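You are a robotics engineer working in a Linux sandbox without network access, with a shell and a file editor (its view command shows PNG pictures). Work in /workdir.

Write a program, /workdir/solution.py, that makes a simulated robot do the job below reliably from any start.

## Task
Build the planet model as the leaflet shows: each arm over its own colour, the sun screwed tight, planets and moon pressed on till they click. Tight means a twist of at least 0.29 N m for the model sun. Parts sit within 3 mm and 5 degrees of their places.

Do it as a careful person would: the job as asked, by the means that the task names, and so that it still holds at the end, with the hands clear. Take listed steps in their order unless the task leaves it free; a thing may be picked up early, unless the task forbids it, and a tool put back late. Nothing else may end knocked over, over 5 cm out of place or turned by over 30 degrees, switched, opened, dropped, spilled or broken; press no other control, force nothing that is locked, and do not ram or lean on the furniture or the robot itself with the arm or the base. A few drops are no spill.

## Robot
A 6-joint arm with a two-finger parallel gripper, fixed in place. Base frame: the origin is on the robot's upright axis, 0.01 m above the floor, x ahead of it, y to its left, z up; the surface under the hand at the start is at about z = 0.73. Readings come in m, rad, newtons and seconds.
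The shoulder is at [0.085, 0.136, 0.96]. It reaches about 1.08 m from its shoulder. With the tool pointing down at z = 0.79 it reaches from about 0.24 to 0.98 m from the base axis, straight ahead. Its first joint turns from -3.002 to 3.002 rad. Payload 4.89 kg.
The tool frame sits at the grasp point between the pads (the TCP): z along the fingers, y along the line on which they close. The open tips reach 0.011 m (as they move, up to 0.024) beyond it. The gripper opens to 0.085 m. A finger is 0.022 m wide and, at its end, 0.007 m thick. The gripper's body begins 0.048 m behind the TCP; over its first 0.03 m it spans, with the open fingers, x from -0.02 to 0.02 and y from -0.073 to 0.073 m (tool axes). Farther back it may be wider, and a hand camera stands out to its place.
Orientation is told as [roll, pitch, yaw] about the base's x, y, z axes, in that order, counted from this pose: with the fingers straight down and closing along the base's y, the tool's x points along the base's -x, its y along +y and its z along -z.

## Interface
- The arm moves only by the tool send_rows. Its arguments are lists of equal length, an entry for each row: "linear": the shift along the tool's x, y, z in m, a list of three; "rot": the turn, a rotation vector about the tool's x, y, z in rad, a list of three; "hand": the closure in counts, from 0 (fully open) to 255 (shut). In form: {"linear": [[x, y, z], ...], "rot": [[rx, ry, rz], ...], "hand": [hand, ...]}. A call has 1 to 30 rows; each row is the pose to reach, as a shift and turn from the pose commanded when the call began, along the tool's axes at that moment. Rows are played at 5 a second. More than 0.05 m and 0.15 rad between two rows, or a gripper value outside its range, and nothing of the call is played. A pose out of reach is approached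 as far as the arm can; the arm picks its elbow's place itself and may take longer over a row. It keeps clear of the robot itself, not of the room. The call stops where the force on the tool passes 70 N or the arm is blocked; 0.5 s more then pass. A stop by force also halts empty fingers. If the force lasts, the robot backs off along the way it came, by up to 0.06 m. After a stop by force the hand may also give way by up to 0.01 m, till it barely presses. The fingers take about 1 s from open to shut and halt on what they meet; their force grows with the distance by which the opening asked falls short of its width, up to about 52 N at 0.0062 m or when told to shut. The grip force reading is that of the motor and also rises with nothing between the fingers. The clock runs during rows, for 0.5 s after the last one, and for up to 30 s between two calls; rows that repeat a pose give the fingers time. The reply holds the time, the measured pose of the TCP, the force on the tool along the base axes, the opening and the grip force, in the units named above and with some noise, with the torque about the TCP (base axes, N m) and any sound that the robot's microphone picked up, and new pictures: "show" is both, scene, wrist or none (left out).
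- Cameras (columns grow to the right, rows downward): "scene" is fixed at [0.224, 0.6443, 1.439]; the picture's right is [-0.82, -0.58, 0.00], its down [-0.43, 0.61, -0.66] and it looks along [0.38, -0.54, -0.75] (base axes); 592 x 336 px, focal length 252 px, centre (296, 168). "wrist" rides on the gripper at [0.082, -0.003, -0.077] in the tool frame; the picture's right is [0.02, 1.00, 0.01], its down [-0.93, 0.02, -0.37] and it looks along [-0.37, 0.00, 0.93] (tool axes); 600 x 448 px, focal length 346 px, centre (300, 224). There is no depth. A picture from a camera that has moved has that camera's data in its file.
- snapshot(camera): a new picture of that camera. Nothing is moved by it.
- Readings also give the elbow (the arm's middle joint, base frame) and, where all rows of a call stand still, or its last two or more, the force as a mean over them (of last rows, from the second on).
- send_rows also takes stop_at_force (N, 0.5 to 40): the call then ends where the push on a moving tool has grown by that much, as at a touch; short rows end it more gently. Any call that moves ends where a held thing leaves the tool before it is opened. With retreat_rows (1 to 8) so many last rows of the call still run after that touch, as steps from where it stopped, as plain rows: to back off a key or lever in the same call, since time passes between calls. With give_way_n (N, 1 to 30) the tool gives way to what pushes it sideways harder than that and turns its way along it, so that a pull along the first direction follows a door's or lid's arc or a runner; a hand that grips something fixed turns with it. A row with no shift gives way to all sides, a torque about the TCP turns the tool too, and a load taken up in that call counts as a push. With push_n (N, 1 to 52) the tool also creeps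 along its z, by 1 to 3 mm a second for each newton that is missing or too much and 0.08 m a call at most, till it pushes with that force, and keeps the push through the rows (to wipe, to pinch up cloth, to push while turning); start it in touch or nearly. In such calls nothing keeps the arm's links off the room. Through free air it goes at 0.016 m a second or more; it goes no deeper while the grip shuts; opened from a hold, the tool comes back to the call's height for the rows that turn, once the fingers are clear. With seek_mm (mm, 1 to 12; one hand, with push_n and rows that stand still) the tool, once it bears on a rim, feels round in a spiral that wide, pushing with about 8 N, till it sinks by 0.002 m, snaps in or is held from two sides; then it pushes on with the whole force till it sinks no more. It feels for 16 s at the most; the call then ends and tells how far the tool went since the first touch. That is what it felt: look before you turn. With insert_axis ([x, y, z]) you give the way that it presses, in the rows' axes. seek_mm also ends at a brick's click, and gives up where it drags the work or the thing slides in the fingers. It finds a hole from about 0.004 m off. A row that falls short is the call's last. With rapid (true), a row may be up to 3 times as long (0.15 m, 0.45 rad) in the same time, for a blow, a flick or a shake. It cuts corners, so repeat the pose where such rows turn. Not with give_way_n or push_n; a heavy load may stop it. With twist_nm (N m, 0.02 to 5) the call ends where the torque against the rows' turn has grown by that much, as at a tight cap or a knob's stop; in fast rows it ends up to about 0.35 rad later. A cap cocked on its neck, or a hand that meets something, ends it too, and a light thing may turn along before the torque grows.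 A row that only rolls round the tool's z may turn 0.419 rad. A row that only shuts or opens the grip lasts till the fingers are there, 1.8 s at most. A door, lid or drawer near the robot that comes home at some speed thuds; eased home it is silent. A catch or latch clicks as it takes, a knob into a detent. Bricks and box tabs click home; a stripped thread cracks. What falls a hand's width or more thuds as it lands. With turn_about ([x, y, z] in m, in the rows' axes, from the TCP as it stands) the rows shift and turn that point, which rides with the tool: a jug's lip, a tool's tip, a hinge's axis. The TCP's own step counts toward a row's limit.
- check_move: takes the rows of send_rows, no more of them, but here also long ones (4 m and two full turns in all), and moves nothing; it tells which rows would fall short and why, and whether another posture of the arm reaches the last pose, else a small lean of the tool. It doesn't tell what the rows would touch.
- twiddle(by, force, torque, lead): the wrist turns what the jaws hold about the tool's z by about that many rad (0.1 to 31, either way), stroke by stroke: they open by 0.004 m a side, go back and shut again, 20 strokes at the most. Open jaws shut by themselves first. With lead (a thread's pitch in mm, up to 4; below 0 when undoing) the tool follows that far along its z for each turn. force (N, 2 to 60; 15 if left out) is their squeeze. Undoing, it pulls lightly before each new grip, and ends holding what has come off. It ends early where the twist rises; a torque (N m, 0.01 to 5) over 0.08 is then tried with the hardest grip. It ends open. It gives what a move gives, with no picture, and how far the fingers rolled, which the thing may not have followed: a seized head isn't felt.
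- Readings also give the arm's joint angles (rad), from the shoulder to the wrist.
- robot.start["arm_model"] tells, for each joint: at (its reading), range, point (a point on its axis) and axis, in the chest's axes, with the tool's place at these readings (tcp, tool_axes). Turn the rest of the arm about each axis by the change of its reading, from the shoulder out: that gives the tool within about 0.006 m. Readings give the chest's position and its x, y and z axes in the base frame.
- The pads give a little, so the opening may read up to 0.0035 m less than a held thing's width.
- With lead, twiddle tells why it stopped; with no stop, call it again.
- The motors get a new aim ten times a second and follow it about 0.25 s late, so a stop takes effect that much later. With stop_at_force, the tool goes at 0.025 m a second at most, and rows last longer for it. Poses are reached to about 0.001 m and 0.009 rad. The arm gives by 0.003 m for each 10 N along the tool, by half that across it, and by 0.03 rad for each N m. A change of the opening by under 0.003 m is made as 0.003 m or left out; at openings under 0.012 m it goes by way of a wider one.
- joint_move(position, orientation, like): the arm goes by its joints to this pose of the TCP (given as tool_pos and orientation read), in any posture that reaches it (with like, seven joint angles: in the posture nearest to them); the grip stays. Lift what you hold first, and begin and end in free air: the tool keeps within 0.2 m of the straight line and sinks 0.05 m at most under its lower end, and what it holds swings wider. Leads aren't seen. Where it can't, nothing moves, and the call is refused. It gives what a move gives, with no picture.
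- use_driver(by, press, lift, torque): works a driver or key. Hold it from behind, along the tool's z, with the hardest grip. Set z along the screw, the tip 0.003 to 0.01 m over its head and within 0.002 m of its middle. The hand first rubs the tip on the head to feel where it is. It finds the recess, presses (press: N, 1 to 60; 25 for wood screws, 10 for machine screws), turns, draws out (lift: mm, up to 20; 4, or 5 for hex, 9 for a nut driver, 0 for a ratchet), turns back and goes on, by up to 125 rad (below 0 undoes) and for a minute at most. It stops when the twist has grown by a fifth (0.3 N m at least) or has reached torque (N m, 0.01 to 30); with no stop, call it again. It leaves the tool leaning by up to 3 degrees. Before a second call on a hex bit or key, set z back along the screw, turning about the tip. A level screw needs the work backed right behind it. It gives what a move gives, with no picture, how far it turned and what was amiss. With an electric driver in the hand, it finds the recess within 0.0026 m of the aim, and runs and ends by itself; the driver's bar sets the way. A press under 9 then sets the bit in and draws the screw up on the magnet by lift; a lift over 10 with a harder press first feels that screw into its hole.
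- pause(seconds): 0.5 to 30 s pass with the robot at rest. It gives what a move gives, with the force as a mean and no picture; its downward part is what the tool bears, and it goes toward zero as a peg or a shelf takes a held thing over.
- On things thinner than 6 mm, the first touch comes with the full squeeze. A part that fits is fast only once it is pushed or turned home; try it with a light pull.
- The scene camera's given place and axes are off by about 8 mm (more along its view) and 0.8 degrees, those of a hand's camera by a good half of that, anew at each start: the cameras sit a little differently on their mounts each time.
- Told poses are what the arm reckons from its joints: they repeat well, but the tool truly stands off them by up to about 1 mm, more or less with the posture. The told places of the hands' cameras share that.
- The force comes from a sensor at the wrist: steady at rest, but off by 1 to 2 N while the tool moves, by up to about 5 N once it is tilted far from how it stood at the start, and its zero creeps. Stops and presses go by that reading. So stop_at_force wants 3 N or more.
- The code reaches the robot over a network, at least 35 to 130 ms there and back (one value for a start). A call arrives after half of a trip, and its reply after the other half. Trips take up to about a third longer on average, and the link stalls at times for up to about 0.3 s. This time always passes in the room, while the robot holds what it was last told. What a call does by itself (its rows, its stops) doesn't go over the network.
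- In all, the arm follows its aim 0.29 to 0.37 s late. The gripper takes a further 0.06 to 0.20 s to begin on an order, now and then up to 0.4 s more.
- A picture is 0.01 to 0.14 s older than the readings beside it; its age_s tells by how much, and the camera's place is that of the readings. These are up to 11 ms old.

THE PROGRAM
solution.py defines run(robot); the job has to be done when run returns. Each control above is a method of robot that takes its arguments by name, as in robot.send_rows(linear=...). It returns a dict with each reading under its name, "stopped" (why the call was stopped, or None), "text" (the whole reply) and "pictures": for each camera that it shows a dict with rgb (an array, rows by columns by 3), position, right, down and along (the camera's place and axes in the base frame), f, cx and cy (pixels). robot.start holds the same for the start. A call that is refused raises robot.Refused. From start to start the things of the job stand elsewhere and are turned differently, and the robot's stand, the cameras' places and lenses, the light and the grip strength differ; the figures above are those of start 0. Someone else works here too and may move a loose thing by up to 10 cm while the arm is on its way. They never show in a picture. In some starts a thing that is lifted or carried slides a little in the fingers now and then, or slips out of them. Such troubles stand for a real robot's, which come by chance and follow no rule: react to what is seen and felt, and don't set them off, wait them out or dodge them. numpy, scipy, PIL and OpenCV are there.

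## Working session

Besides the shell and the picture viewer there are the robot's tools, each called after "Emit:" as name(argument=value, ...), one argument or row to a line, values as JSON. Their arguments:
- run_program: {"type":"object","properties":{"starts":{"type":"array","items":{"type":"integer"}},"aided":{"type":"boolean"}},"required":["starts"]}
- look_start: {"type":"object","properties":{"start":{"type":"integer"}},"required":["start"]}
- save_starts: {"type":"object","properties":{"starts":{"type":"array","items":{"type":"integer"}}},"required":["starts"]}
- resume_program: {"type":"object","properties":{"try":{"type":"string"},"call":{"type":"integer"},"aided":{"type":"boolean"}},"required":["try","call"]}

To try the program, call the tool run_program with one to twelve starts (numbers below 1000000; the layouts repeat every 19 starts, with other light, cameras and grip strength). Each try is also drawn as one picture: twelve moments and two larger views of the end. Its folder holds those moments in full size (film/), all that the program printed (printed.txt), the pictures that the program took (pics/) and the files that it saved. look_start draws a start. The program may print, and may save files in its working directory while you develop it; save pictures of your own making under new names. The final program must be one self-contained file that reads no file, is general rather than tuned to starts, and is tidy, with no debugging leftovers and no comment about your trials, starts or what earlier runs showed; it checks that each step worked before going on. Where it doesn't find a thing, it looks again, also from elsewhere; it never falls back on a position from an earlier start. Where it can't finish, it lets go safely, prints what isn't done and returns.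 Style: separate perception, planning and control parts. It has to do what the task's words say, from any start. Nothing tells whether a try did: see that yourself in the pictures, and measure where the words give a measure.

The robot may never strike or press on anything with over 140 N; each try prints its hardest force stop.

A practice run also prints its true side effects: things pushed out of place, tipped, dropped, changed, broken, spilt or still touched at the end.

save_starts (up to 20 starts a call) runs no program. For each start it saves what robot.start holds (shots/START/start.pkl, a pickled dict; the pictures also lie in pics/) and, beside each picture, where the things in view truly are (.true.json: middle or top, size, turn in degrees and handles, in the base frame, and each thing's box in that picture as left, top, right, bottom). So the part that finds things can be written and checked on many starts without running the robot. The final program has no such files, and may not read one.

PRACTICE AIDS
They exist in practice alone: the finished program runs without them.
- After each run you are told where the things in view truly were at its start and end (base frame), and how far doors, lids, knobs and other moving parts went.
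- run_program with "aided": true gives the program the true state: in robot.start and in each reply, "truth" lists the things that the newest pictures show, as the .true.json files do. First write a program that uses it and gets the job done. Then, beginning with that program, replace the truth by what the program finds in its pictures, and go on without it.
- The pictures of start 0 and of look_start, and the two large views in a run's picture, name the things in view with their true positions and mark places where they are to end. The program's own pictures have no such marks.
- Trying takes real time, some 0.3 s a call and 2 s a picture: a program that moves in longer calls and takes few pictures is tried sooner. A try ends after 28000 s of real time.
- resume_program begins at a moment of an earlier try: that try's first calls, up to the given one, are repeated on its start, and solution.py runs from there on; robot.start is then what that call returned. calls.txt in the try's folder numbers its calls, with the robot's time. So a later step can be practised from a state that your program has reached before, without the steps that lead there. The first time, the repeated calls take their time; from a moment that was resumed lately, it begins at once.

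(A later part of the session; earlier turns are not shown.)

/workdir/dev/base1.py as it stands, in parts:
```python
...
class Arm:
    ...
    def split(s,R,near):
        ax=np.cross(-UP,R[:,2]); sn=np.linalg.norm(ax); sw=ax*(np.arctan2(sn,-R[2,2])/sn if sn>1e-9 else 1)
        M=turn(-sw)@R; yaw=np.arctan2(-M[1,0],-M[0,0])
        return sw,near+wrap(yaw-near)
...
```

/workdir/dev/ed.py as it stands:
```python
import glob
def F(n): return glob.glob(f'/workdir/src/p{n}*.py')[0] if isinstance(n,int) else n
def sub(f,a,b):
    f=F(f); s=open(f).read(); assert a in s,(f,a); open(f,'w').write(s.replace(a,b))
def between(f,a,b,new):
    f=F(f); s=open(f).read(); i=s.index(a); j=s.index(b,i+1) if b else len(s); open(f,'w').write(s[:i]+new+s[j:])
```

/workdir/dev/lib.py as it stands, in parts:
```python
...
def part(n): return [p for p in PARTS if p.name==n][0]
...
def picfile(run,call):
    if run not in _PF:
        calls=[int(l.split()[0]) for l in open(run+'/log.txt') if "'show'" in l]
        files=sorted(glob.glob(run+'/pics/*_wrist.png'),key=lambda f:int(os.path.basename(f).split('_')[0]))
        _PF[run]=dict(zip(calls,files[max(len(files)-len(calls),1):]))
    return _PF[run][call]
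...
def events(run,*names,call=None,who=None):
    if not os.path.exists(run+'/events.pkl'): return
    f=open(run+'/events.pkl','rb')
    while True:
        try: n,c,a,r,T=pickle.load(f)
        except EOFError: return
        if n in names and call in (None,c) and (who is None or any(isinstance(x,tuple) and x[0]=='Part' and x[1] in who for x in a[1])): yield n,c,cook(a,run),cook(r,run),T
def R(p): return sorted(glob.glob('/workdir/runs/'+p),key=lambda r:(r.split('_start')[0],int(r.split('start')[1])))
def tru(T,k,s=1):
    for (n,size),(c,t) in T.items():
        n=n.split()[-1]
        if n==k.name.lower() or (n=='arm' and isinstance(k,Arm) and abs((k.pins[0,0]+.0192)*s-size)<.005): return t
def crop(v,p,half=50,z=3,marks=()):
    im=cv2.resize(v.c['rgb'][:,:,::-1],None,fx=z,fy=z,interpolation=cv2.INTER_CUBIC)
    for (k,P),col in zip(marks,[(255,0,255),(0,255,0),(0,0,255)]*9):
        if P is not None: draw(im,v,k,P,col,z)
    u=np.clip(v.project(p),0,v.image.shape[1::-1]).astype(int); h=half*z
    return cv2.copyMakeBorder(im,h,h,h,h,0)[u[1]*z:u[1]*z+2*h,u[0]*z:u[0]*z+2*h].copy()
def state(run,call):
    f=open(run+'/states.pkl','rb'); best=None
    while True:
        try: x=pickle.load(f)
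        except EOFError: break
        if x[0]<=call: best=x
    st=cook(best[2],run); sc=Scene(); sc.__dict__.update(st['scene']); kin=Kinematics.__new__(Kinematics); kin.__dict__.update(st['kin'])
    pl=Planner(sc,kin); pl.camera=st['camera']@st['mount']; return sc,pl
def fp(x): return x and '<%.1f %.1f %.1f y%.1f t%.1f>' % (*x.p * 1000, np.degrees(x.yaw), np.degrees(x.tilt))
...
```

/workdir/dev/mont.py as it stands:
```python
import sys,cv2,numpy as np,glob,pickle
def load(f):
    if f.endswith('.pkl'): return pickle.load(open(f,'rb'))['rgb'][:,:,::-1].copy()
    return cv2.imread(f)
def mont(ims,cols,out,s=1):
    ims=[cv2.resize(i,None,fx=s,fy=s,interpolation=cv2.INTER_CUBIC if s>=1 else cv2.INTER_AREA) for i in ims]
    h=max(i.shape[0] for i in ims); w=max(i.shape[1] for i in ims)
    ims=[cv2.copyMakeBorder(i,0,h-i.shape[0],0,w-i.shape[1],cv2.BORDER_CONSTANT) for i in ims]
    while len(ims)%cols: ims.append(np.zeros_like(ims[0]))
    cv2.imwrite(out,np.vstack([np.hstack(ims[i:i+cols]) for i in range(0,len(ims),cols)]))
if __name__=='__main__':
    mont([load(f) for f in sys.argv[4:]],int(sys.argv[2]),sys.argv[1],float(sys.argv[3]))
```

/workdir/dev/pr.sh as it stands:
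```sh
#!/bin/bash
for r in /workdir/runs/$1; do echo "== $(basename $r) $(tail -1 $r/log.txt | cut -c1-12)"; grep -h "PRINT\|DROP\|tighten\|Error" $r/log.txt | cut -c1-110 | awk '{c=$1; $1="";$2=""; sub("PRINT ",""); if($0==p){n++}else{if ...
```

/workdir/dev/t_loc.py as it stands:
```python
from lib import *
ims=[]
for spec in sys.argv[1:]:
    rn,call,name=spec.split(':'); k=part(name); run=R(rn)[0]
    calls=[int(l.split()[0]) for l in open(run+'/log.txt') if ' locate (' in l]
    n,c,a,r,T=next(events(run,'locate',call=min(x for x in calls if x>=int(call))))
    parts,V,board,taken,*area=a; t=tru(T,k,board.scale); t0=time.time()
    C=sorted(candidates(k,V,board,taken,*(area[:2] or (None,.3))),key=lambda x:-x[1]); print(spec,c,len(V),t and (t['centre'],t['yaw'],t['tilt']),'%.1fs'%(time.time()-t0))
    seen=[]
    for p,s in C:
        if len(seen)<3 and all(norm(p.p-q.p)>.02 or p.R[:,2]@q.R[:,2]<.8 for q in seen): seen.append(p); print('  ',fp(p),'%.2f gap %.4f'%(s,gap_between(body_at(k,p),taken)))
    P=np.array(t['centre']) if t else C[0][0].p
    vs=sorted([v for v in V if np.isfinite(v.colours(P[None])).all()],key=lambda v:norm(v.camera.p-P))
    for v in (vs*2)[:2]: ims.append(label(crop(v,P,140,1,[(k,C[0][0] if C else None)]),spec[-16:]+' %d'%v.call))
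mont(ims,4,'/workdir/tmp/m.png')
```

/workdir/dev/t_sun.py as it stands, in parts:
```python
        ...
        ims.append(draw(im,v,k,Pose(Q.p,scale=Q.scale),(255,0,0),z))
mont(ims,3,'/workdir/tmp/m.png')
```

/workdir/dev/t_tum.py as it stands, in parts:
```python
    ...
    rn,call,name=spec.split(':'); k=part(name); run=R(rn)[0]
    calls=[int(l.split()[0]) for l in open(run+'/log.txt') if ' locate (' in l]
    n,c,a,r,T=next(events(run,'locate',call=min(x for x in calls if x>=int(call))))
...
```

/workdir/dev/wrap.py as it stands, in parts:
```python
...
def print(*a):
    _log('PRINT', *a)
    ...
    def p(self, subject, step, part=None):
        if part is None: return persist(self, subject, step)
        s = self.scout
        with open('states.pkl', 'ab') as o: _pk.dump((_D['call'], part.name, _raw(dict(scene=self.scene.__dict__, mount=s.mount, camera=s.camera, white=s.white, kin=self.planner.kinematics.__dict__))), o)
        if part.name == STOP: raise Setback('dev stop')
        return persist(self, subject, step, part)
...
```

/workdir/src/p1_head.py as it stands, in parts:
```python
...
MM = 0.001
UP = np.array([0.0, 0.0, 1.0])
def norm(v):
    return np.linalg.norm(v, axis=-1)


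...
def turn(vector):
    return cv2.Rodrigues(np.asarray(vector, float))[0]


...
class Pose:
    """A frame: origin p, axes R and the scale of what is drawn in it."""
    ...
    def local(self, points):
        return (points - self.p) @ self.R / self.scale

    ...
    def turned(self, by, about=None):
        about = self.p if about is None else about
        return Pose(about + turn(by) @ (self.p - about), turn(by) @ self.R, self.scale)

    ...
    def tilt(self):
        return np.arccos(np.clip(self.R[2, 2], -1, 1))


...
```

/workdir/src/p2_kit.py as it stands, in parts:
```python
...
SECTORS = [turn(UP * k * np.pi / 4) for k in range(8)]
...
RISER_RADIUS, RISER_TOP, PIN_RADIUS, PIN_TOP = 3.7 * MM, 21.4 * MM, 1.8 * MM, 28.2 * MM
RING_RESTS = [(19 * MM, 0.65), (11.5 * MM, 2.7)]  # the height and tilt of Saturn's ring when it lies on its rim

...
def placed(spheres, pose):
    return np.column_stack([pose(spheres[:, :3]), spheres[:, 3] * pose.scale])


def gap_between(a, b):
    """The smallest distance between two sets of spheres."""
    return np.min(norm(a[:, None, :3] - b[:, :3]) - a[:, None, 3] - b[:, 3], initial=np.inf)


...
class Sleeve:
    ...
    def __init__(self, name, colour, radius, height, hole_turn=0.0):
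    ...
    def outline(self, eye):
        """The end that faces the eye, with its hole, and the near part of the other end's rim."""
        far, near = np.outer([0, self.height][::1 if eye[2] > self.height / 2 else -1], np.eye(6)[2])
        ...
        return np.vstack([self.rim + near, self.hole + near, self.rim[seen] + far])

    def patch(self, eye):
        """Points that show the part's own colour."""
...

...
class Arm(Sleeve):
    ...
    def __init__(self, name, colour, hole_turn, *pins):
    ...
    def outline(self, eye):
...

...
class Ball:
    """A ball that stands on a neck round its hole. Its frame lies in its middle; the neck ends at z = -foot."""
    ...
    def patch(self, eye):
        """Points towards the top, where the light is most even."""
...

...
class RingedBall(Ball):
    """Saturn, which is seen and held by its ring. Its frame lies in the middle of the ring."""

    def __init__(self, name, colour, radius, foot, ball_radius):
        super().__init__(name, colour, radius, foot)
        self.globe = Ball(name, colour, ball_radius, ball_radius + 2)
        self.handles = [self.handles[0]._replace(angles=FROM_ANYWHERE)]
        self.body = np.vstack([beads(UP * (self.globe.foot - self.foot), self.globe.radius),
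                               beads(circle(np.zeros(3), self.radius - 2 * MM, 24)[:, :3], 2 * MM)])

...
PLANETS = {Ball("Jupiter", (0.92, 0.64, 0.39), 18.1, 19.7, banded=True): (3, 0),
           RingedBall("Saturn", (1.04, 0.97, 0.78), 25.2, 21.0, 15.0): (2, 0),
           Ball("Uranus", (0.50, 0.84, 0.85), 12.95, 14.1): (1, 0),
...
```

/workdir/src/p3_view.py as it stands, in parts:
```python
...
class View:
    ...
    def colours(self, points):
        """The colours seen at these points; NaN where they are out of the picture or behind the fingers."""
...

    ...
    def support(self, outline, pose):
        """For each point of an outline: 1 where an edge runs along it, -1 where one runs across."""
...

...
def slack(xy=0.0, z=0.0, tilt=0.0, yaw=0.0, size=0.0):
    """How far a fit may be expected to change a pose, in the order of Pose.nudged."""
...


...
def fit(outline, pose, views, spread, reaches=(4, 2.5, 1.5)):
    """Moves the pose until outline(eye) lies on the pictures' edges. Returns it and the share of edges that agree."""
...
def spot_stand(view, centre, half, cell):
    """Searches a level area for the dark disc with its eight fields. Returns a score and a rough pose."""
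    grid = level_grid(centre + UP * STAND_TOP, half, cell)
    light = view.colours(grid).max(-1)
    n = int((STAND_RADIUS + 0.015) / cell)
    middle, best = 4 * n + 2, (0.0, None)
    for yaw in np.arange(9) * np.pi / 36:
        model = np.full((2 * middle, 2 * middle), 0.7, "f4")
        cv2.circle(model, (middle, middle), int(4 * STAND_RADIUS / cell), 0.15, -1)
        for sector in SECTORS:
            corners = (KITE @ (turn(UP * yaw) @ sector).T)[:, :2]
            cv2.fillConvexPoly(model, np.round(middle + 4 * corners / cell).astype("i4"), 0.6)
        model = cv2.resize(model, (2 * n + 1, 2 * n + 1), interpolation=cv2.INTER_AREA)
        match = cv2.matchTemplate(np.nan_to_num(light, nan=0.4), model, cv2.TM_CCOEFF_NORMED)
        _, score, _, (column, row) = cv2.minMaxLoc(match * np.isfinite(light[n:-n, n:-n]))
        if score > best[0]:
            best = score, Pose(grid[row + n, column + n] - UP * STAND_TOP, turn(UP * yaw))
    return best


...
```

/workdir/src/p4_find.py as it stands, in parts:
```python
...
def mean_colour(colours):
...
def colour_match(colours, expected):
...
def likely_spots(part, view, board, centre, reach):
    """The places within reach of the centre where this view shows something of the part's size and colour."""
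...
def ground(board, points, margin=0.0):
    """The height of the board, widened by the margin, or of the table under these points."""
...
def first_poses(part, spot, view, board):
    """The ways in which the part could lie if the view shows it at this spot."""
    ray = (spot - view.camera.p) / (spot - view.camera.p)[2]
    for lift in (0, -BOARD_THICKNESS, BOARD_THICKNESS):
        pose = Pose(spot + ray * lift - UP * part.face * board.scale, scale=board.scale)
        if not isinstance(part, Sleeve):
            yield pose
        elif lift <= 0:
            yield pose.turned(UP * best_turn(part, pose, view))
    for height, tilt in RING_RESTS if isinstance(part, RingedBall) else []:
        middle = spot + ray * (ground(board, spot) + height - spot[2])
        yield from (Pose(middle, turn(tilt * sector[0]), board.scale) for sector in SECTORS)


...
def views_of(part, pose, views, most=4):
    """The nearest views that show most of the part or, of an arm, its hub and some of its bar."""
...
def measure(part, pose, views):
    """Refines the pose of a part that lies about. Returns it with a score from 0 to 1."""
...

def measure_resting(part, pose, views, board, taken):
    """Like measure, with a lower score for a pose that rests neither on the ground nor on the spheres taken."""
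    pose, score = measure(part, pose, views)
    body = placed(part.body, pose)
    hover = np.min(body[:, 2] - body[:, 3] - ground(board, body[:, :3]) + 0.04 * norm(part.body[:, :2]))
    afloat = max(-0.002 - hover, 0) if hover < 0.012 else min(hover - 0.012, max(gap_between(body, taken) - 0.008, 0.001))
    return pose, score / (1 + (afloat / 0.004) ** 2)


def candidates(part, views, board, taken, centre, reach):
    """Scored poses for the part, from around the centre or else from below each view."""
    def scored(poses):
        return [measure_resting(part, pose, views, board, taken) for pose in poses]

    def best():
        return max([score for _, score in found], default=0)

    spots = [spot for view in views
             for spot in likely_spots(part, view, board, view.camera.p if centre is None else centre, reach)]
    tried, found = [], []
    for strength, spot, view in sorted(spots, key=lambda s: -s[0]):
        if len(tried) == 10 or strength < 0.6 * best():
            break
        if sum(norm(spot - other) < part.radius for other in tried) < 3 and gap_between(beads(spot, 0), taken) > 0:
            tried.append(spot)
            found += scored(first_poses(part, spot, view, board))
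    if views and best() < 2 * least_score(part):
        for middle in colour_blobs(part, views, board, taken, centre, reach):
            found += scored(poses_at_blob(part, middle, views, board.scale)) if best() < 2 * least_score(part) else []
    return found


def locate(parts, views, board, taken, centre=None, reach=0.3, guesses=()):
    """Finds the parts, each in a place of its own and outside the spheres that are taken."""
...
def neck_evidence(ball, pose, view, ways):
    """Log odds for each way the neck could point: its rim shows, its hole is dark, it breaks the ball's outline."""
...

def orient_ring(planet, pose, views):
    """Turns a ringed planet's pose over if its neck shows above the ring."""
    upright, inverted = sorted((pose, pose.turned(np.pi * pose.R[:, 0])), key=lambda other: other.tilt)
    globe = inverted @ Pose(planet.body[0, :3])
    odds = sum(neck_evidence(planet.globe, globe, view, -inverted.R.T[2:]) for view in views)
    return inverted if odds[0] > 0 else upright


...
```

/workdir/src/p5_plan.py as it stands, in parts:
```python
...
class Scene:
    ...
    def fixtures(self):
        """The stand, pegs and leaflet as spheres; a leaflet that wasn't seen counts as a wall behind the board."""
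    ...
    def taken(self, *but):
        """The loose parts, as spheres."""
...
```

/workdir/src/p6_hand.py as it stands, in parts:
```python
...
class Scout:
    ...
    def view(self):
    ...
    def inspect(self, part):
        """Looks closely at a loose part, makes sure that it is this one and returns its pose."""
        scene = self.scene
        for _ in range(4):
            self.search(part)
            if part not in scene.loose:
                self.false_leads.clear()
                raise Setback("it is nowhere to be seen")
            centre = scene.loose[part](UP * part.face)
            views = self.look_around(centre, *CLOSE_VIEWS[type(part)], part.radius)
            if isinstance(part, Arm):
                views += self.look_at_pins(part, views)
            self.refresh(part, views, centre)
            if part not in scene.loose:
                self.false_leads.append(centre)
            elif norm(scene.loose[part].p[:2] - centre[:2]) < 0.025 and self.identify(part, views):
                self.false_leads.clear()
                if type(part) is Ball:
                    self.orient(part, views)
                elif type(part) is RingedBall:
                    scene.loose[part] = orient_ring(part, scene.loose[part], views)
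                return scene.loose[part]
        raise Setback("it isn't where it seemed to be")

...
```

```bash
cd /workdir/dev && cat > t_sat.py <<'EOF'
from lib import *
ims=[]; k=part('Saturn')
for spec in sys.argv[1:]:
    rn,call=spec.split(':'); run=R(rn)[0]
    calls=[int(l.split()[0]) for l in open(run+'/log.txt') if ' locate (' in l]
    n,c,a,r,T=next(events(run,'locate',call=min(x for x in calls if x>=int(call))))
    parts,V,board,taken,*area=a; t=tru(T,k,board.scale); P=np.array(t['centre'])
    V=views_of(k,Pose(P),V); best=(0,None)
    for s in SECTORS:
      for dz in (0,-.005):
        Q=Pose(P+UP*dz,turn(np.radians(t['tilt'])*s[0]),board.scale)
        for _ in range(2): Q,ag=fit(k.outline,Q,V,slack(.004,.003,.1,.1),(6,4,2.5,1.5))
        if ag>best[0]: best=ag,Q
    Q=best[1]; print(spec,t['tilt'],fp(Q),'h %.1f'%((Q.p[2]-board.p[2])*1e3),'ag %.2f'%best[0],'score %.2f'%measure_resting(k,Q,V,board,taken)[1],'%.2f'%measure(k,Q,V)[1])
    for v in V:
        o=k.outline(Q.local(v.camera.p)); col=v.colours(Q(k.patch(0)))/v.white
        print('   edge %.2f'%v.support(o,Q).mean(),mean_colour(col).round(2),'%.2f'%colour_match(mean_colour(col),k.colour),np.nanpercentile(col,80,axis=0).round(2))
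    ims+=[crop(v,Q.p,50,3,[(k,Q)]) for v in V[:2]]
mont(ims,4,'/workdir/tmp/m.png')
EOF
python t_sat.py 026_start22:900 026_start23:860 026_start30:1120 026_start22:1491 026_start22:1 026_start23:1
```

```text
026_start22:900 155 <636.2 -71.9 756.4 y-179.2 t154.2> h 11.4 ag 0.81 score 0.37 0.37
   edge 0.81 [0.74 0.64 0.41] 0.50 [0.88 0.78 0.51]
   edge 0.86 [0.74 0.64 0.42] 0.55 [0.86 0.76 0.51]
   edge 0.85 [0.64 0.54 0.34] 0.41 [0.82 0.72 0.47]
   edge 0.85 [0.71 0.6  0.39] 0.48 [0.88 0.77 0.51]
026_start23:860 155 <427.0 -520.8 759.8 y-87.8 t154.2> h 11.7 ag 0.67 score 0.26 0.26
   edge 0.84 [0.94 0.81 0.55] 0.64 [0.99 0.89 0.61]
   edge 0.78 [0.51 0.4  0.24] 0.27 [0.7  0.57 0.36]
   edge 0.63 [0.88 0.75 0.52] 0.63 [1.   0.9  0.66]
   edge 0.25 [0.44 0.38 0.28] 0.40 [0.54 0.49 0.42]
026_start30:1120 155 <608.9 -199.4 752.1 y87.8 t154.3> h 11.4 ag 0.78 score 0.48 0.48
   edge 0.76 [0.87 0.79 0.59] 0.86 [1.   0.92 0.7 ]
   edge 0.78 [0.9  0.79 0.58] 0.80 [1.01 0.92 0.69]
   edge 0.84 [0.55 0.45 0.3 ] 0.38 [0.69 0.59 0.41]
   edge 0.84 [0.8  0.71 0.51] 0.74 [0.97 0.88 0.65]
026_start22:1491 155 <636.1 -72.0 756.5 y-179.2 t154.2> h 11.5 ag 0.73 score 0.36 0.36
   edge 0.81 [0.73 0.62 0.4 ] 0.48 [0.9  0.8  0.53]
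   edge 0.89 [0.77 0.68 0.48] 0.68 [0.91 0.83 0.63]
   edge 0.54 [0.77 0.65 0.43] 0.52 [0.91 0.8  0.54]
026_start22:1 0 <722.1 -122.8 765.6 y-0.0 t0.9> h 20.5 ag 0.84 score 0.69 0.69
   edge 0.90 [1.04 0.98 0.74] 0.97 [1.05 0.99 0.76]
   edge 0.88 [0.77 0.68 0.47] 0.66 [0.96 0.88 0.61]
   edge 0.88 [0.99 0.93 0.69] 0.94 [1.01 0.96 0.72]
   edge 0.87 [1.1  1.07 0.95] 0.84 [1.12 1.09 0.99]
026_start23:1 0 <540.1 -586.9 769.9 y-0.0 t1.8> h 21.8 ag 0.91 score 0.75 0.75
   edge 0.91 [1.08 1.01 0.83] 0.99 [1.09 1.03 0.87]
   edge 0.90 [1.1  1.06 0.97] 0.79 [1.11 1.07 0.99]
   edge 0.83 [1.07 1.01 0.88] 0.93 [1.08 1.03 0.91]
```

View /workdir/tmp/m.png

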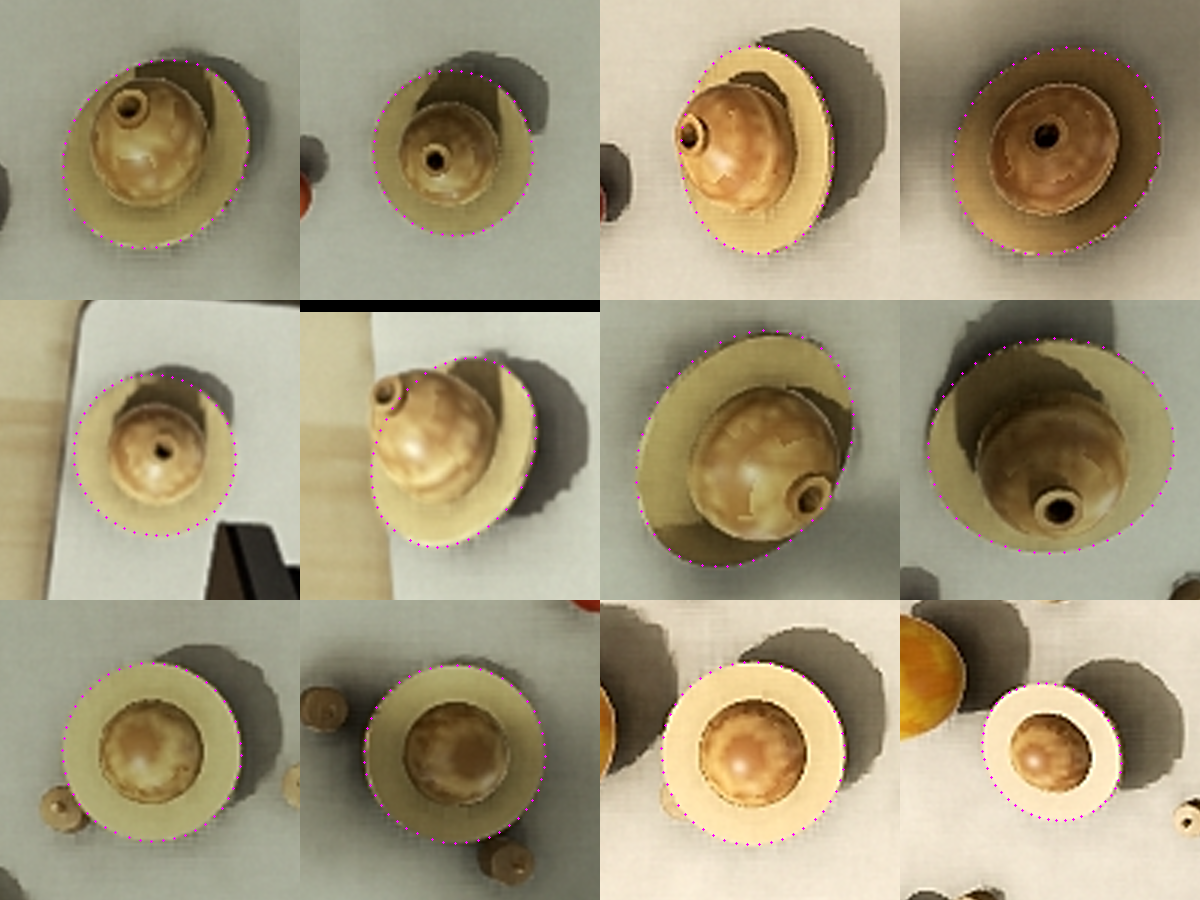

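```bash
cd /workdir/dev && cat > /tmp/e.py <<'EOF'
import sys; sys.path.insert(0,'/workdir/dev')
from ed import *
sub(4,'''        yield from (Pose(middle, turn(tilt * sector[0]), board.scale) for sector in SECTORS)
''','''        for sector in SECTORS:
            guess = Pose(middle, turn(tilt * sector[0]), board.scale)
            yield fit(part.outline, guess, [view], slack(0.01, 0, 0.02, 0.02), (12, 8, 5))[0]
''')
sub(2,"(1.04, 0.97, 0.78)","(0.92, 0.84, 0.62)")
EOF
python /tmp/e.py; python t_loc.py 026_start22:900:Saturn 026_start23:860:Saturn 026_start30:1120:Saturn 026_start22:1491:Saturn 026_start22:1:Saturn 026_start23:1:Saturn 026_start27:1:Saturn 026_start28:1:Saturn 026_start29:1:Saturn 026_start30:1:Saturn; ./pr.sh '026*' | cut -c1-1200
```

```text
026_start22:900:Saturn 950 22 ([0.634, -0.073, 0.761], 88.0, 155) 1.9s
   <636.3 -71.9 756.4 y-7.5 t154.3> 0.55 gap 0.0579
   <633.1 -73.5 760.7 y-9.5 t42.5> 0.30 gap 0.0602
   <630.6 -61.8 755.1 y85.6 t149.5> 0.19 gap 0.0540
026_start23:860:Saturn 907 22 ([0.426, -0.522, 0.764], -34.0, 155) 4.0s
   <427.0 -520.8 759.8 y-87.9 t154.3> 0.36 gap 0.0424
   <432.4 -516.6 758.4 y-90.2 t159.5> 0.22 gap 0.0409
   <403.3 -613.5 758.6 y-5.7 t30.2> 0.20 gap 0.0628
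026_start30:1120:Saturn 1174 22 ([0.608, -0.201, 0.756], -84.0, 155) 2.0s
   <608.9 -199.4 752.1 y-6.9 t154.1> 0.61 gap 0.0875
   <607.4 -203.1 758.7 y-0.5 t34.9> 0.28 gap 0.0896
   <613.4 -192.5 751.7 y-87.6 t164.3> 0.22 gap 0.0779
026_start22:1491:Saturn 1491 3 ([0.634, -0.073, 0.761], 88.0, 155) 0.6s
   <636.0 -71.9 756.5 y-87.4 t154.0> 0.51 gap 0.0579
   <625.7 -72.0 764.4 y-2.7 t30.2> 0.19 gap 0.0588
   <590.3 -137.5 765.8 y-1.6 t54.5> 0.18 gap 0.0355
026_start22:1:Saturn 53 25 ([0.721, -0.123, 0.761], -157.0, 0) 2.0s
   <722.1 -122.8 765.6 y-0.0 t0.8> 0.70 gap 0.0094
   <720.5 -124.2 757.5 y-85.9 t151.3> 0.35 gap 0.0057
   <720.7 -121.7 758.3 y86.4 t157.4> 0.32 gap 0.0048
026_start23:1:Saturn 54 25 ([0.541, -0.587, 0.764], -32.0, 0) 1.9s
   <540.1 -587.0 769.7 y88.4 t178.3> 0.62 gap 0.0075
   <540.1 -586.8 770.2 y-0.1 t2.0> 0.62 gap 0.0078
   <534.7 -572.8 769.7 y0.0 t40.2> 0.29 gap 0.0150
026_start27:1:Saturn 53 24 ([0.767, -0.286, 0.772], 6.0, 43) 4.3s
   <761.1 -276.5 777.4 y0.6 t26.6> 0.28 gap -0.0035
   <760.6 -278.9 771.5 y-180.0 t156.0> 0.23 gap 0.0011
   <574.5 -42.3 770.4 y-87.7 t151.9> 0.22 gap 0.0321
026_start28:1:Saturn 51 25 ([0.834, -0.235, 0.749], -167.0, 26) 1.9s
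   <833.8 -231.8 752.1 y-1.3 t154.7> 0.72 gap 0.0495
   <833.8 -231.8 752.1 y-1.6 t25.4> 0.72 gap 0.0495
   <830.4 -233.3 741.7 y90.5 t153.6> 0.28 gap 0.0490
026_start29:1:Saturn 51 25 ([0.66, -0.297, 0.745], -71.0, 43) 4.2s
   <667.0 -293.5 740.4 y-179.9 t146.9> 0.20 gap 0.0523
   <549.4 14.9 749.1 y-86.5 t155.2> 0.20 gap 0.0793
   <654.4 -290.5 742.7 y92.0 t154.9> 0.19 gap 0.0484
026_start30:1:Saturn 54 25 ([0.591, -0.117, 0.757], 111.0, 0) 2.0s
   <590.6 -116.5 761.5 y0.0 t1.6> 0.72 gap 0.0924
   <591.2 -117.1 756.8 y179.4 t163.1> 0.38 gap 0.0928
   <588.9 -115.3 752.7 y88.0 t151.6> 0.34 gap 0.0938
== 026_start22 2220 4496.4 
107 DROP cannot flip blue arm x2; 272 DROP cannot flip red arm x2; 391 DROP cannot flip yellow arm; 555 DROP flipped sun <662.9 -58.8 768.3 y-0.3 t74.4>; 685 sun: it is nowhere to be seen; 835 tighten () -> 0.4; 888 DROP flipped Saturn <662.9 -59.3 770.1 y-59.9 t106.2>; 1018 Saturn: it is nowhere to be seen x6; 1969 DROP flipped Uranus <677.1 -69.3 766.1 y0.2 t74.7>; 1988 DROP flipped Uranus <676.8 -69.6 757.7 y0.1 t149.2>; 2194 DROP cannot flip Mars; 2220 Not fitted: Saturn.
== 026_start23 
59 DROP cannot flip blue arm x2; 286 DROP cannot flip green arm; 376 DROP cannot flip yellow arm; 490 DROP cannot flip sleeve; 609 DROP flipped sun <448.1 -515.4 771.4 y0.9 t74.7>; 634 DROP flipped sun <447.6 -514.6 772.8 y9.5 t12.1>; 800 tighten () -> 0.4; 849 DROP flipped Saturn <455.8 -505.1 772.2 y-60.2 t106.2>; 1106 Saturn: it is nowhere to be seen x3; 1905 Saturn: it isn't where it seemed to be; 2043 Saturn: it is nowhere to be seen x2; 2557 DROP flipped Neptune <657.7 -458.4 760.6 y-0.1 t74.6>; 2585 DROP flipped Neptune <529.6 -458.0 760.5 y0.2 t149.2>; if > LIMIT: raise SystemError('too long'); SystemError: long
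== 026_start27 2228 4467.7 
133 DROP cannot flip teal arm; 363 DROP cannot flip sleeve; 473 DROP flipped sun <554.4 -240.3 779.6 y0.0 t74.3>; 574 tighten () -> 0.43; 603 DROP flipped Jupiter <586.8 -52.2 776.1 y0.2 t74.3>; 636 DROP flipped Jupiter <586.1 -51.9 775.8 y12.1 t145.2>; 711 Jupiter: it doesn't click; 787 Jupiter: its hole doesn't find the pin x4; 1073 Jupiter: it doesn't click; 1102 DROP flipped Saturn <578.0 -241.6 780.8 y-0.1 t106.0>; 1184 Saturn: it isn't where it seemed to be; 1423 DROP flipped Neptune <751.6 -71.4 769.8 y0.2 t74.4>; 1447 DROP flipped Neptune <751.6 -70.7 770.5 y-0.1 t148.7>; 1817 Mercury: it is nowhere to be seen; 1929 Mercury: its hole doesn't find the pin; 1983 Mercury: its pin isn't where it was x4; 2117 DROP flipped Earth <750.5 -82.6 768.1 y25.9 t74.5>; 2138 DROP flipped Earth <751.2 -82.7 770.9 y-125.8 t145.6>; 2228 Not fitted: Jupiter, Mercury.
== 026_start28 1582 3416.5 
210 green arm: it slipped out of the fingers; 280 green arm: the fingers met something on the way down x2; 363 DROP cannot flip sleeve; 468 DROP flipped sun <662.7 -143.5 762.9 y0.2 t74.7>; 487 DROP flipped sun <662.6 -131.1 762.3 y56.2 t84.4>; 563 sun: its hole doesn't find the pin; 657 tighten () -> 0.35; 680 DROP flipped Jupiter <810.3 48.9 759.3 y-0.5 t74.5>; 738 Jupiter: it doesn't click x2; 817 Jupiter: it slipped out of the fingers; 926 Jupiter: its pin isn't where it was x2; 1059 Jupiter: it doesn't click; 1080 Saturn: the fingers met something on the way down; 1212 DROP cannot flip moon x2; 1251 DROP cannot flip Mercury; 1353 Venus: its pin isn't where it was x6; 1545 DROP cannot flip Mars x2; 1582 Not fitted: Jupiter, Venus.
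== 026_start29 1651 3487.2 
164 DROP cannot flip green arm; 254 DROP cannot flip yellow arm; 364 DROP cannot flip sleeve; 466 DROP flipped sun <578.8 -122.0 760.0 y-0.2 t74.6>; 569 tighten () -> 0.34; 577 sun: it doesn't show in its place; 728 tighten () -> 0.38; 753 DROP flipped Jupiter <582.9 -40.1 755.1 y30.4 t74.6>; 773 DROP flipped Jupiter <582.8 -40.1 755.5 y50.9 t125.4>; 830 Jupiter: it slipped out of the fingers; 908 Jupiter: its pin isn't where it was; 1155 Mercury: its pin isn't where it was x6; 1318 DROP flipped Venus <622.5 -169.8 749.7 y0.0 t74.4>; 1337 DROP flipped Venus <621.9 -170.4 747.8 y0.2 t149.0>; 1500 Venus: it is nowhere to be seen; 1651 Not fitted: Mercury.
== 026_start30 
84 DROP cannot flip teal arm; 183 DROP cannot flip brown arm; 336 DROP flipped green arm <656.3 -68.3 778.3 y150.2 t89.6>; 430 DROP cannot flip yellow arm x2; 590 DROP flipped sun <643.4 -56.8 763.4 y0.1 t74.7>; 612 DROP flipped sun <643.2 -45.1 762.4 y55.6 t84.3>; 688 sun: its hole doesn't find the pin x2; 883 tighten () -> 0.46; 914 DROP flipped Jupiter <629.1 -34.7 759.0 y-120.1 t74.4>; 1014 Jupiter: it doesn't click; 1068 moon: it has been moved; 1116 DROP flipped Saturn <606.0 -168.8 765.2 y-0.2 t106.1>; 1370 Saturn: it is nowhere to be seen x6; if > LIMIT: raise SystemError('too long'); SystemError: long
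```

```bash
cd /workdir/dev && python t_sat.py 026_start27:1 026_start28:1 026_start29:1; for s in 27 29; do grep -h " locate (" ../runs/026_start$s/log.txt | head -1 | grep -o "Saturn:<[^>]*>"; done
```

```text
026_start27:1 43 <766.1 -290.9 772.6 y-5.2 t43.6> h 15.4 ag 0.81 score 0.52 0.53
   edge 0.81 [0.98 0.89 0.72] 0.93 [1.01 0.93 0.78]
026_start28:1 26 <833.8 -231.8 752.1 y-5.4 t25.3> h 10.8 ag 0.79 score 0.71 0.71
   edge 0.81 [1.03 0.95 0.71] 0.98 [1.06 0.98 0.75]
   edge 0.90 [0.99 0.91 0.68] 0.99 [1.02 0.95 0.72]
   edge 0.75 [1.   0.92 0.7 ] 0.98 [1.01 0.94 0.72]
   edge 0.83 [1.01 0.93 0.69] 0.99 [1.04 0.97 0.73]
026_start29:1 43 <659.5 -298.3 744.2 y-0.1 t48.6> h 5.3 ag 0.50 score 0.36 0.38
   edge 0.91 [1.06 0.95 0.7 ] 0.97 [1.08 0.98 0.74]
   edge 0.17 [0.7  0.64 0.47] 0.91 [1.04 0.98 0.78]
Saturn:<764.1 -273.9 784.6 y-0.8 t13.9>
Saturn:<660.0 -298.1 749.6 y-9.1 t50.3>
```

View /workdir/tmp/m.png

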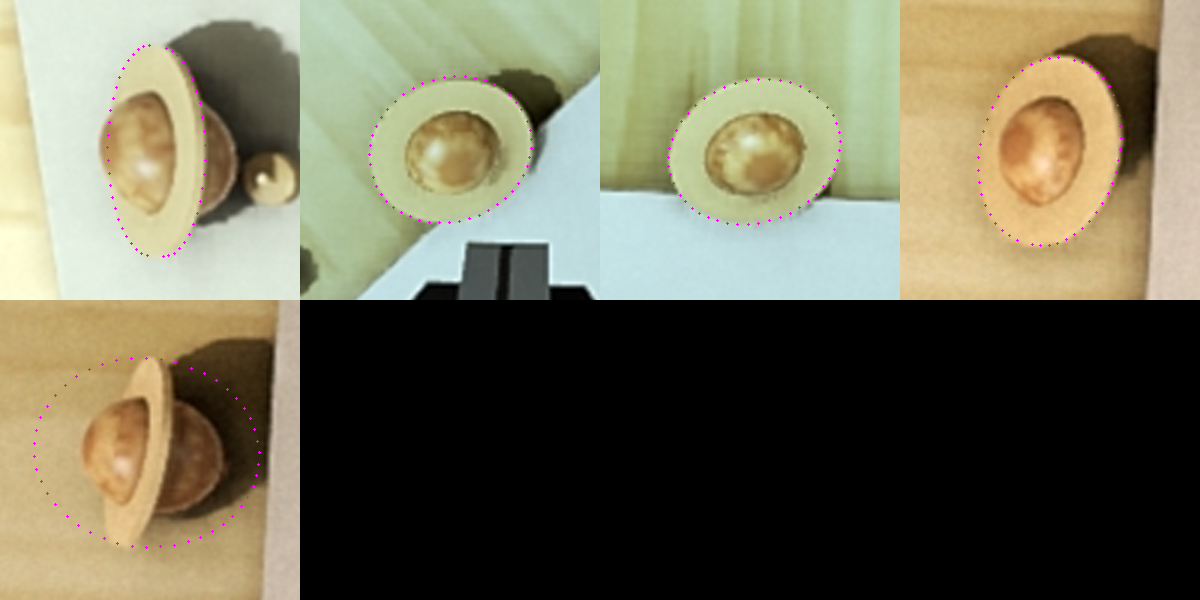

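```bash
cd /workdir/dev && cat > /tmp/e.py <<'EOF'
import sys; sys.path.insert(0,'/workdir/dev')
from ed import *
sub(2,"(19 * MM, 0.65)","(17.5 * MM, 0.75)")
sub(2,'''    def __init__(self, name, colour, radius, foot, ball_radius):
        super().__init__(name, colour, radius, foot)
        self.globe = Ball(name, colour, ball_radius, ball_radius + 2)
''','''    def __init__(self, globe, colour, radius, foot):
        super().__init__(globe.name, colour, radius, foot)
        self.globe = globe
''')
sub(2,'RingedBall("Saturn", (0.92, 0.84, 0.62), 25.2, 21.0, 15.0)','RingedBall(Ball("Saturn", (0.8, 0.6, 0.38), 15.0, 17.0), (0.92, 0.84, 0.62), 25.2, 21.0)')
sub(4,'''    spots = [spot for view in views
             for spot in likely_spots(part, view, board, view.camera.p if centre is None else centre, reach)]
''','''    spots = [spot for view in views for shape in ([part, part.globe] if isinstance(part, RingedBall) else [part])
             for spot in likely_spots(shape, view, board, view.camera.p if centre is None else centre, reach)]
''')
sub(4,'''def measure_resting(part, pose, views, board, taken):
    """Like measure, with a lower score for a pose that rests neither on the ground nor on the spheres taken."""
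    pose, score = measure(part, pose, views)
    body = placed(part.body, pose)
    hover = np.min(body[:, 2] - body[:, 3] - ground(board, body[:, :3]) + 0.04 * norm(part.body[:, :2]))
    afloat = max(-0.002 - hover, 0) if hover < 0.012 else min(hover - 0.012, max(gap_between(body, taken) - 0.008, 0.001))
''','''def clearance(part, pose, board):
    """How far the part is above the ground, allowing for some doubt about its tilt."""
    body = placed(part.body, pose)
    return np.min(body[:, 2] - body[:, 3] - ground(board, body[:, :3]) + 0.04 * norm(part.body[:, :2]))


def measure_resting(part, pose, views, board, taken):
    """Like measure, with a lower score for a pose that rests neither on the ground nor on the spheres taken."""
    pose, score = measure(part, pose, views)
    hover, gap = clearance(part, pose, board), gap_between(placed(part.body, pose), taken)
    afloat = max(-0.002 - hover, 0) if hover < 0.012 else min(hover - 0.012, max(gap - 0.008, 0.001))
''')
sub(4,'''def orient_ring(planet, pose, views):
    """Turns a ringed planet's pose over if its neck shows above the ring."""''','''def orient_ring(planet, pose, views, board):
    """Turns a ringed planet's pose over if its neck shows above the ring."""''')
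sub(4,'''    return inverted if odds[0] > 0 else upright''','''    return inverted if odds[0] > np.clip(clearance(planet, inverted, board) / MM - 2, 0, 6) else upright''')
sub(6,"orient_ring(part, scene.loose[part], views)","orient_ring(part, scene.loose[part], views, scene.board)")
EOF
python /tmp/e.py; python t_loc.py 026_start22:900:Saturn 026_start23:860:Saturn 026_start30:1120:Saturn 026_start27:1:Saturn 026_start28:1:Saturn 026_start29:1:Saturn
cat > t_or.py <<'EOF'
from lib import *
k=part('Saturn')
for run in R('02[56]*'):
    for n,c,a,r,T in events(run,'refresh',who=['Saturn']):
        _,kk,V,centre=a; t=tru(T,k)
        if not t or norm(np.array(t['centre'])-centre)>.03: continue
        sc,_=state(run,max(c,60)); F=locate([k],V,sc.board,sc.fixtures(),centre,.08)
        if k not in F: print(run[14:],c,t['tilt'],'not found'); continue
        P=F[k]; up,inv=sorted((P,P.turned(np.pi*P.R[:,0])),key=lambda o:o.tilt)
        o=[neck_evidence(k.globe,inv@Pose(k.body[0,:3]),v,-inv.R.T[2:])[0] for v in V]
        print(run[14:],c,t['tilt'],fp(P),'%.2f'%measure(k,P,V)[1],np.round(o,1),'%.1f'%(clearance(k,inv,sc.board)*1e3),'%.0f'%np.degrees(orient_ring(k,P,V,sc.board).tilt))
EOF
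python t_or.py
```

```text
026_start22:900:Saturn 950 22 ([0.634, -0.073, 0.761], 88.0, 155) 2.3s
   <636.3 -71.9 756.4 y-7.5 t154.3> 0.55 gap 0.0579
   <634.0 -77.2 760.1 y-8.1 t44.3> 0.29 gap 0.0639
   <632.9 -72.3 761.5 y-0.1 t44.7> 0.22 gap 0.0575
026_start23:860:Saturn 907 22 ([0.426, -0.522, 0.764], -34.0, 155) 4.3s
   <427.0 -520.8 759.8 y-87.9 t154.3> 0.36 gap 0.0424
   <432.4 -516.6 758.4 y-90.2 t159.5> 0.22 gap 0.0409
   <425.8 -522.4 766.2 y-0.3 t8.9> 0.22 gap 0.0432
026_start30:1120:Saturn 1174 22 ([0.608, -0.201, 0.756], -84.0, 155) 2.4s
   <608.9 -199.4 752.1 y-6.9 t154.1> 0.61 gap 0.0875
   <607.9 -201.9 756.6 y-4.6 t38.4> 0.28 gap 0.0896
   <604.6 -201.5 758.7 y0.3 t41.3> 0.22 gap 0.0970
026_start27:1:Saturn 53 24 ([0.767, -0.286, 0.772], 6.0, 43) 4.4s
   <760.6 -278.9 771.5 y-180.0 t156.0> 0.23 gap 0.0011
   <570.9 -43.4 774.6 y-11.3 t45.8> 0.23 gap 0.0369
   <764.1 -273.9 784.6 y-0.8 t13.9> 0.23 gap -0.0004
026_start28:1:Saturn 51 25 ([0.834, -0.235, 0.749], -167.0, 26) 2.6s
   <833.9 -231.8 752.1 y-1.4 t154.7> 0.72 gap 0.0495
   <833.9 -231.8 752.1 y-0.8 t25.3> 0.72 gap 0.0495
   <834.9 -231.6 743.3 y-89.7 t161.2> 0.27 gap 0.0477
026_start29:1:Saturn 51 25 ([0.66, -0.297, 0.745], -71.0, 43) 2.6s
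   <659.3 -300.3 747.6 y-5.3 t43.8> 0.65 gap 0.0651
   <659.7 -298.3 746.8 y-10.0 t49.4> 0.38 gap 0.0639
   <549.4 14.9 749.1 y-86.5 t155.2> 0.20 gap 0.0793
026_start22 872 0 <721.7 -122.7 765.8 y0.0 t0.5> 0.60 [-4.  -4.6 -5.4] 9.7 0
026_start22 1089 155 <636.0 -71.7 757.0 y-87.6 t154.3> 0.50 [0.5 2.8 8.5] 0.4 154
026_start22 1290 155 <636.1 -71.9 756.7 y-87.4 t154.1> 0.52 [0.2 6.6 0.5] 0.1 154
026_start22 1491 155 <636.0 -71.9 756.5 y-87.4 t154.0> 0.51 [-0.5  8.7  0. ] -0.0 154
026_start22 1693 155 <636.3 -71.6 756.7 y-178.7 t154.4> 0.52 [-1.2  9.6  0.6] 0.2 154
026_start23 833 0 <540.4 -586.9 768.7 y0.0 t0.2> 0.70 [-6.3 -5.9 -5.6] 9.5 0
026_start23 982 155 <427.3 -520.5 759.8 y-179.5 t154.6> 0.53 [ 2.8 -3.7  2.3] 0.2 155
026_start23 1239 155 <427.3 -520.7 759.6 y-179.6 t154.6> 0.53 [ 3.6 -3.   1.8] -0.0 155
026_start23 1495 155 <427.0 -521.0 759.8 y-87.8 t154.5> 0.45 [-3.1  5.3  1. ] 0.2 155
026_start23 1759 155 <427.3 -520.9 759.8 y-87.9 t154.7> 0.56 [ 0.7  8.9 -3.1] 0.2 155
026_start23 1905 155 <427.2 -521.0 759.7 y-87.9 t155.1> 0.57 [ 0.4  7.5 -4. ] 0.1 155
026_start23 2182 155 <427.3 -521.0 759.9 y-87.8 t154.8> 0.56 [ 0.1  6.9 -3.6] 0.4 155
026_start23 2320 155 <427.3 -521.1 759.7 y-87.8 t155.0> 0.57 [ 8.4  4.3 -3.7] 0.1 155
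026_start27 1089 43 <766.1 -290.1 775.1 y-5.6 t44.1> 0.54 [-4.1 -4.8 -4.5] 1.1 44
026_start27 1166 155 <578.6 -270.8 768.5 y-85.4 t154.5> 0.46 [ 2.6  6.5 -2.5] 0.0 154
026_start27 1318 155 <578.5 -271.0 768.8 y-85.8 t154.4> 0.61 [0.5 3.8 1.3] 0.4 154
026_start27 1337 43 <574.6 -247.5 775.1 y-13.4 t43.8> 0.64 [-2.1 -6.2 -6.4] 1.1 44
026_start27 1356 0 <577.7 -241.5 777.8 y0.0 t2.0> 0.52 [-6.  -7.7 -6.1] 9.7 2
026_start28 1075 26 <834.2 -231.3 751.8 y-2.5 t25.7> 0.53 [-7.7 -4.1 -3.6] -0.3 26
026_start28 1086 26 <834.1 -231.7 751.9 y-2.2 t26.1> 0.56 [-4.2 -7.  -7.5] -0.3 26
026_start28 1105 0 <687.5 -143.4 761.1 y0.0 t1.1> 0.69 [-5.9 -4.4 -5.9] 9.1 1
026_start29 946 43 <659.6 -299.5 747.2 y-5.0 t43.6> 0.35 [-5.6 -5.7 -1.9] 0.6 44
026_start29 1014 43 <660.0 -299.8 747.2 y-5.3 t43.7> 0.52 [-3.8 -4.2 -6. ] 0.6 44
026_start29 1033 0 <590.1 -121.6 758.4 y0.1 t1.3> 0.61 [-5.4 -3.8 -5.9] 8.9 1
026_start30 1103 0 <590.5 -116.9 761.0 y0.0 t0.5> 0.60 [-5.2 -5.1 -6.1] 9.3 1
026_start30 1180 155 <608.8 -199.2 752.0 y-87.0 t154.6> 0.58 [-0.4  5.9  7.4] -0.0 155
026_start30 1246 155 <608.9 -199.6 752.0 y-87.0 t154.6> 0.59 [0.2 2.6 5.1] -0.1 155
026_start30 1436 155 <608.8 -199.2 752.0 y-178.6 t154.6> 0.62 [1.6 3.2 6.4] -0.0 155
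026_start30 1759 155 <608.8 -199.4 751.8 y-86.7 t153.8> 0.60 [-1.2 -0.8  5.6] -0.2 154
026_start30 2212 155 <608.8 -199.3 752.1 y-179.1 t154.8> 0.60 [ 0.8 -1.7  6.5] 0.1 155
026_start30 2476 155 <608.8 -199.3 752.0 y-87.1 t154.9> 0.62 [2.4 6.3 4.1] -0.1 155
```

```bash
cd /workdir/dev && cat > /tmp/e.py <<'EOF'
import sys; sys.path.insert(0,'/workdir/dev')
from ed import *
sub(4,'''def clearance(part, pose, board):
    """How far the part is above the ground, allowing for some doubt about its tilt."""
    body = placed(part.body, pose)
    return np.min(body[:, 2] - body[:, 3] - ground(board, body[:, :3]) + 0.04 * norm(part.body[:, :2]))


''','')
sub(4,'''    hover, gap = clearance(part, pose, board), gap_between(placed(part.body, pose), taken)
''','''    body = placed(part.body, pose)
    hover = np.min(body[:, 2] - body[:, 3] - ground(board, body[:, :3]) + 0.04 * norm(part.body[:, :2]))
    gap = gap_between(body, taken)
''')
sub(4,'def orient_ring(planet, pose, views, board):','def orient_ring(planet, pose, views):')
sub(4,'np.clip(clearance(planet, inverted, board) / MM - 2, 0, 6)','-2 * len(views)')
sub(6,"orient_ring(part, scene.loose[part], views, scene.board)","orient_ring(part, scene.loose[part], views)")
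EOF
python /tmp/e.py; python t_loc.py 026_start22:556:sun 026_start22:570:sun 026_start27:1690:Mercury 026_start27:1750:Mercury 026_start29:1338:Venus 026_start29:1400:Venus;  grep -h "inspect\|identify\|refresh" ../runs/026_start22/log.txt | awk '$1>555 && $1<760' | cut -c1-200;  grep -h "inspect\|identify\|refresh" ../runs/026_start27/log.txt | awk '$1>1600 && $1<1900' | cut -c1-200;  grep -h "inspect\|identify\|refresh" ../runs/026_start29/log.txt | awk '$1>1337 && $1<1600' | cut -c1-200
```

```text
026_start22:556:sun 561 3 ([0.669, -0.05, 0.767], 172.0, 54) 0.3s
   <674.2 -48.8 766.1 y0.0 t0.0> 0.23 gap 0.0338
   <667.4 -28.8 774.7 y0.0 t0.0> 0.05 gap 0.0242
   <645.4 -54.4 775.5 y0.0 t0.0> 0.04 gap 0.0406
026_start22:570:sun 615 22 ([0.669, -0.05, 0.767], 172.0, 54) 0.2s
   <669.9 -50.0 766.4 y0.0 t0.0> 0.81 gap -0.0168
   <663.4 203.2 768.5 y0.0 t0.0> 0.03 gap -0.0180
026_start27:1690:Mercury 1695 3 ([0.68, -0.34, 0.757], 180.0, 98) 0.2s
   <529.5 -290.2 774.5 y0.0 t0.0> 0.11 gap 0.0986
   <586.9 -157.1 765.7 y0.0 t0.0> 0.09 gap 0.0483
   <588.6 -235.4 766.3 y0.0 t0.0> 0.09 gap 0.0412
026_start27:1750:Mercury 1817 28 ([0.588, -0.241, 0.765], 152.0, 62) 3.1s
   <614.8 -275.1 778.2 y0.0 t0.0> 0.11 gap 0.0168
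   <611.6 237.6 763.4 y0.0 t0.0> 0.08 gap 0.0557
   <641.9 116.3 827.7 y0.0 t0.0> 0.05 gap 0.0053
026_start29:1338:Venus 1343 3 ([0.623, -0.172, 0.75], 50.0, 154) 0.2s
   <620.8 -169.0 749.4 y0.0 t0.0> 0.17 gap 0.0316
   <610.1 -153.5 757.9 y0.0 t0.0> 0.05 gap 0.0364
   <564.2 -56.4 761.7 y0.0 t0.0> 0.02 gap 0.0645
026_start29:1400:Venus 1432 22 ([0.622, -0.169, 0.749], -69.0, 55) 1.9s
   <653.5 -215.0 746.6 y0.0 t0.0> 0.09 gap -0.0117
   <719.2 -216.5 749.0 y0.0 t0.0> 0.07 gap -0.0112
   <731.1 -70.8 749.4 y0.0 t0.0> 0.07 gap -0.0102
 561 1197.3 refresh ( sun (v557 v559 v561) [ 0.6629 -0.0588  0.7683]) -> None  
 750 1539.4 refresh ( sun (v746 v748 v750) [ 0.67   -0.05    0.7665]) -> None  
 750 1539.4 identify ( sun (v746 v748 v750)) -> True  0.65
 759 1564.8 inspect ( sun) -> <669.9 -50.1 766.9 y2.4 t50.8> 4.7s TRUE@746 [0.669, -0.05, 0.767] y172.0 t54 z[0.729, 0.805]
1648 3346.5 refresh ( moon (v1644 v1646 v1648) [ 0.7919 -0.0176  0.7634]) -> None  
1648 3346.5 identify ( moon (v1644 v1646 v1648)) -> True  0.26
1648 3346.5 inspect ( moon) -> <791.0 -15.7 765.5 y0.0 t0.0> 18.1s 
1673 3394.2 refresh ( Mercury (v1669 v1671 v1673) [ 0.6797 -0.3401  0.7563]) -> None  
1673 3394.2 identify ( Mercury (v1669 v1671 v1673)) -> True  0.41
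1675 3398.3 inspect ( Mercury) -> <679.5 -340.2 757.3 y-8.0 t94.1>  TRUE@1671 [0.68, -0.34, 0.757] y179.0 t97 z[0.744, 0.77]
1695 3441.3 refresh ( Mercury (v1690 v1692 v1695) [ 0.5909 -0.2424  0.7667]) -> None  
1882 3790.8 refresh ( Mercury (v1878 v1880 v1882) [ 0.5871 -0.2415  0.765 ]) -> None  
1882 3790.8 identify ( Mercury (v1878 v1880 v1882)) -> True  0.58
1882 3790.8 inspect ( Mercury) -> <587.4 -241.9 765.4 y0.0 t0.0> 4.1s TRUE@1880 [0.588, -0.241, 0.765] y152.0 t62 z[0.751, 0.779]
1343 2892.5 refresh ( Venus (v1339 v1341 v1343) [ 0.6219 -0.1704  0.7478]) -> None  
1343 2892.5 identify ( Venus (v1339 v1341 v1343)) -> True  0.43
1343 2892.5 inspect ( Venus) -> <622.4 -171.5 748.0 y-18.1 t156.5>  TRUE@1343 [0.623, -0.172, 0.75] y50.0 t154 z[0.734, 0.765]
1363 2956.9 refresh ( Venus (v1358 v1360 v1363) [ 0.6216 -0.1704  0.7481]) -> None  
1363 2956.9 identify ( Venus (v1358 v1360 v1363)) -> True  0.58
1363 2956.9 inspect ( Venus) -> <624.1 -169.9 748.2 y-9.3 t90.7>  TRUE@1363 [0.624, -0.17, 0.749] y-6.0 t91 z[0.736, 0.762]
1382 2996.0 refresh ( Venus (v1378 v1380 v1382) [ 0.6217 -0.1705  0.7506]) -> None  
1563 3315.0 refresh ( Venus (v1559 v1561 v1563) [ 0.6206 -0.1689  0.7488]) -> None  
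1563 3315.0 identify ( Venus (v1559 v1561 v1563)) -> True  0.54
1563 3315.0 inspect ( Venus) -> <621.4 -168.7 748.2 y-3.8 t54.4> 2.1s TRUE@1563 [0.622, -0.169, 0.749] y-69.0 t55 z[0.732, 0.765]
1583 3357.6 refresh ( Venus (v1578 v1580 v1583) [ 0.6225 -0.1697  0.7497]) -> None  
1583 3357.6 identify ( Venus (v1578 v1580 v1583)) -> True  0.56
1585 3364.1 inspect ( Venus) -> <623.6 -169.8 749.3 y0.0 t0.0>  TRUE@1585 [0.624, -0.17, 0.75] y-83.0 t0 z[0.739, 0.76]
```

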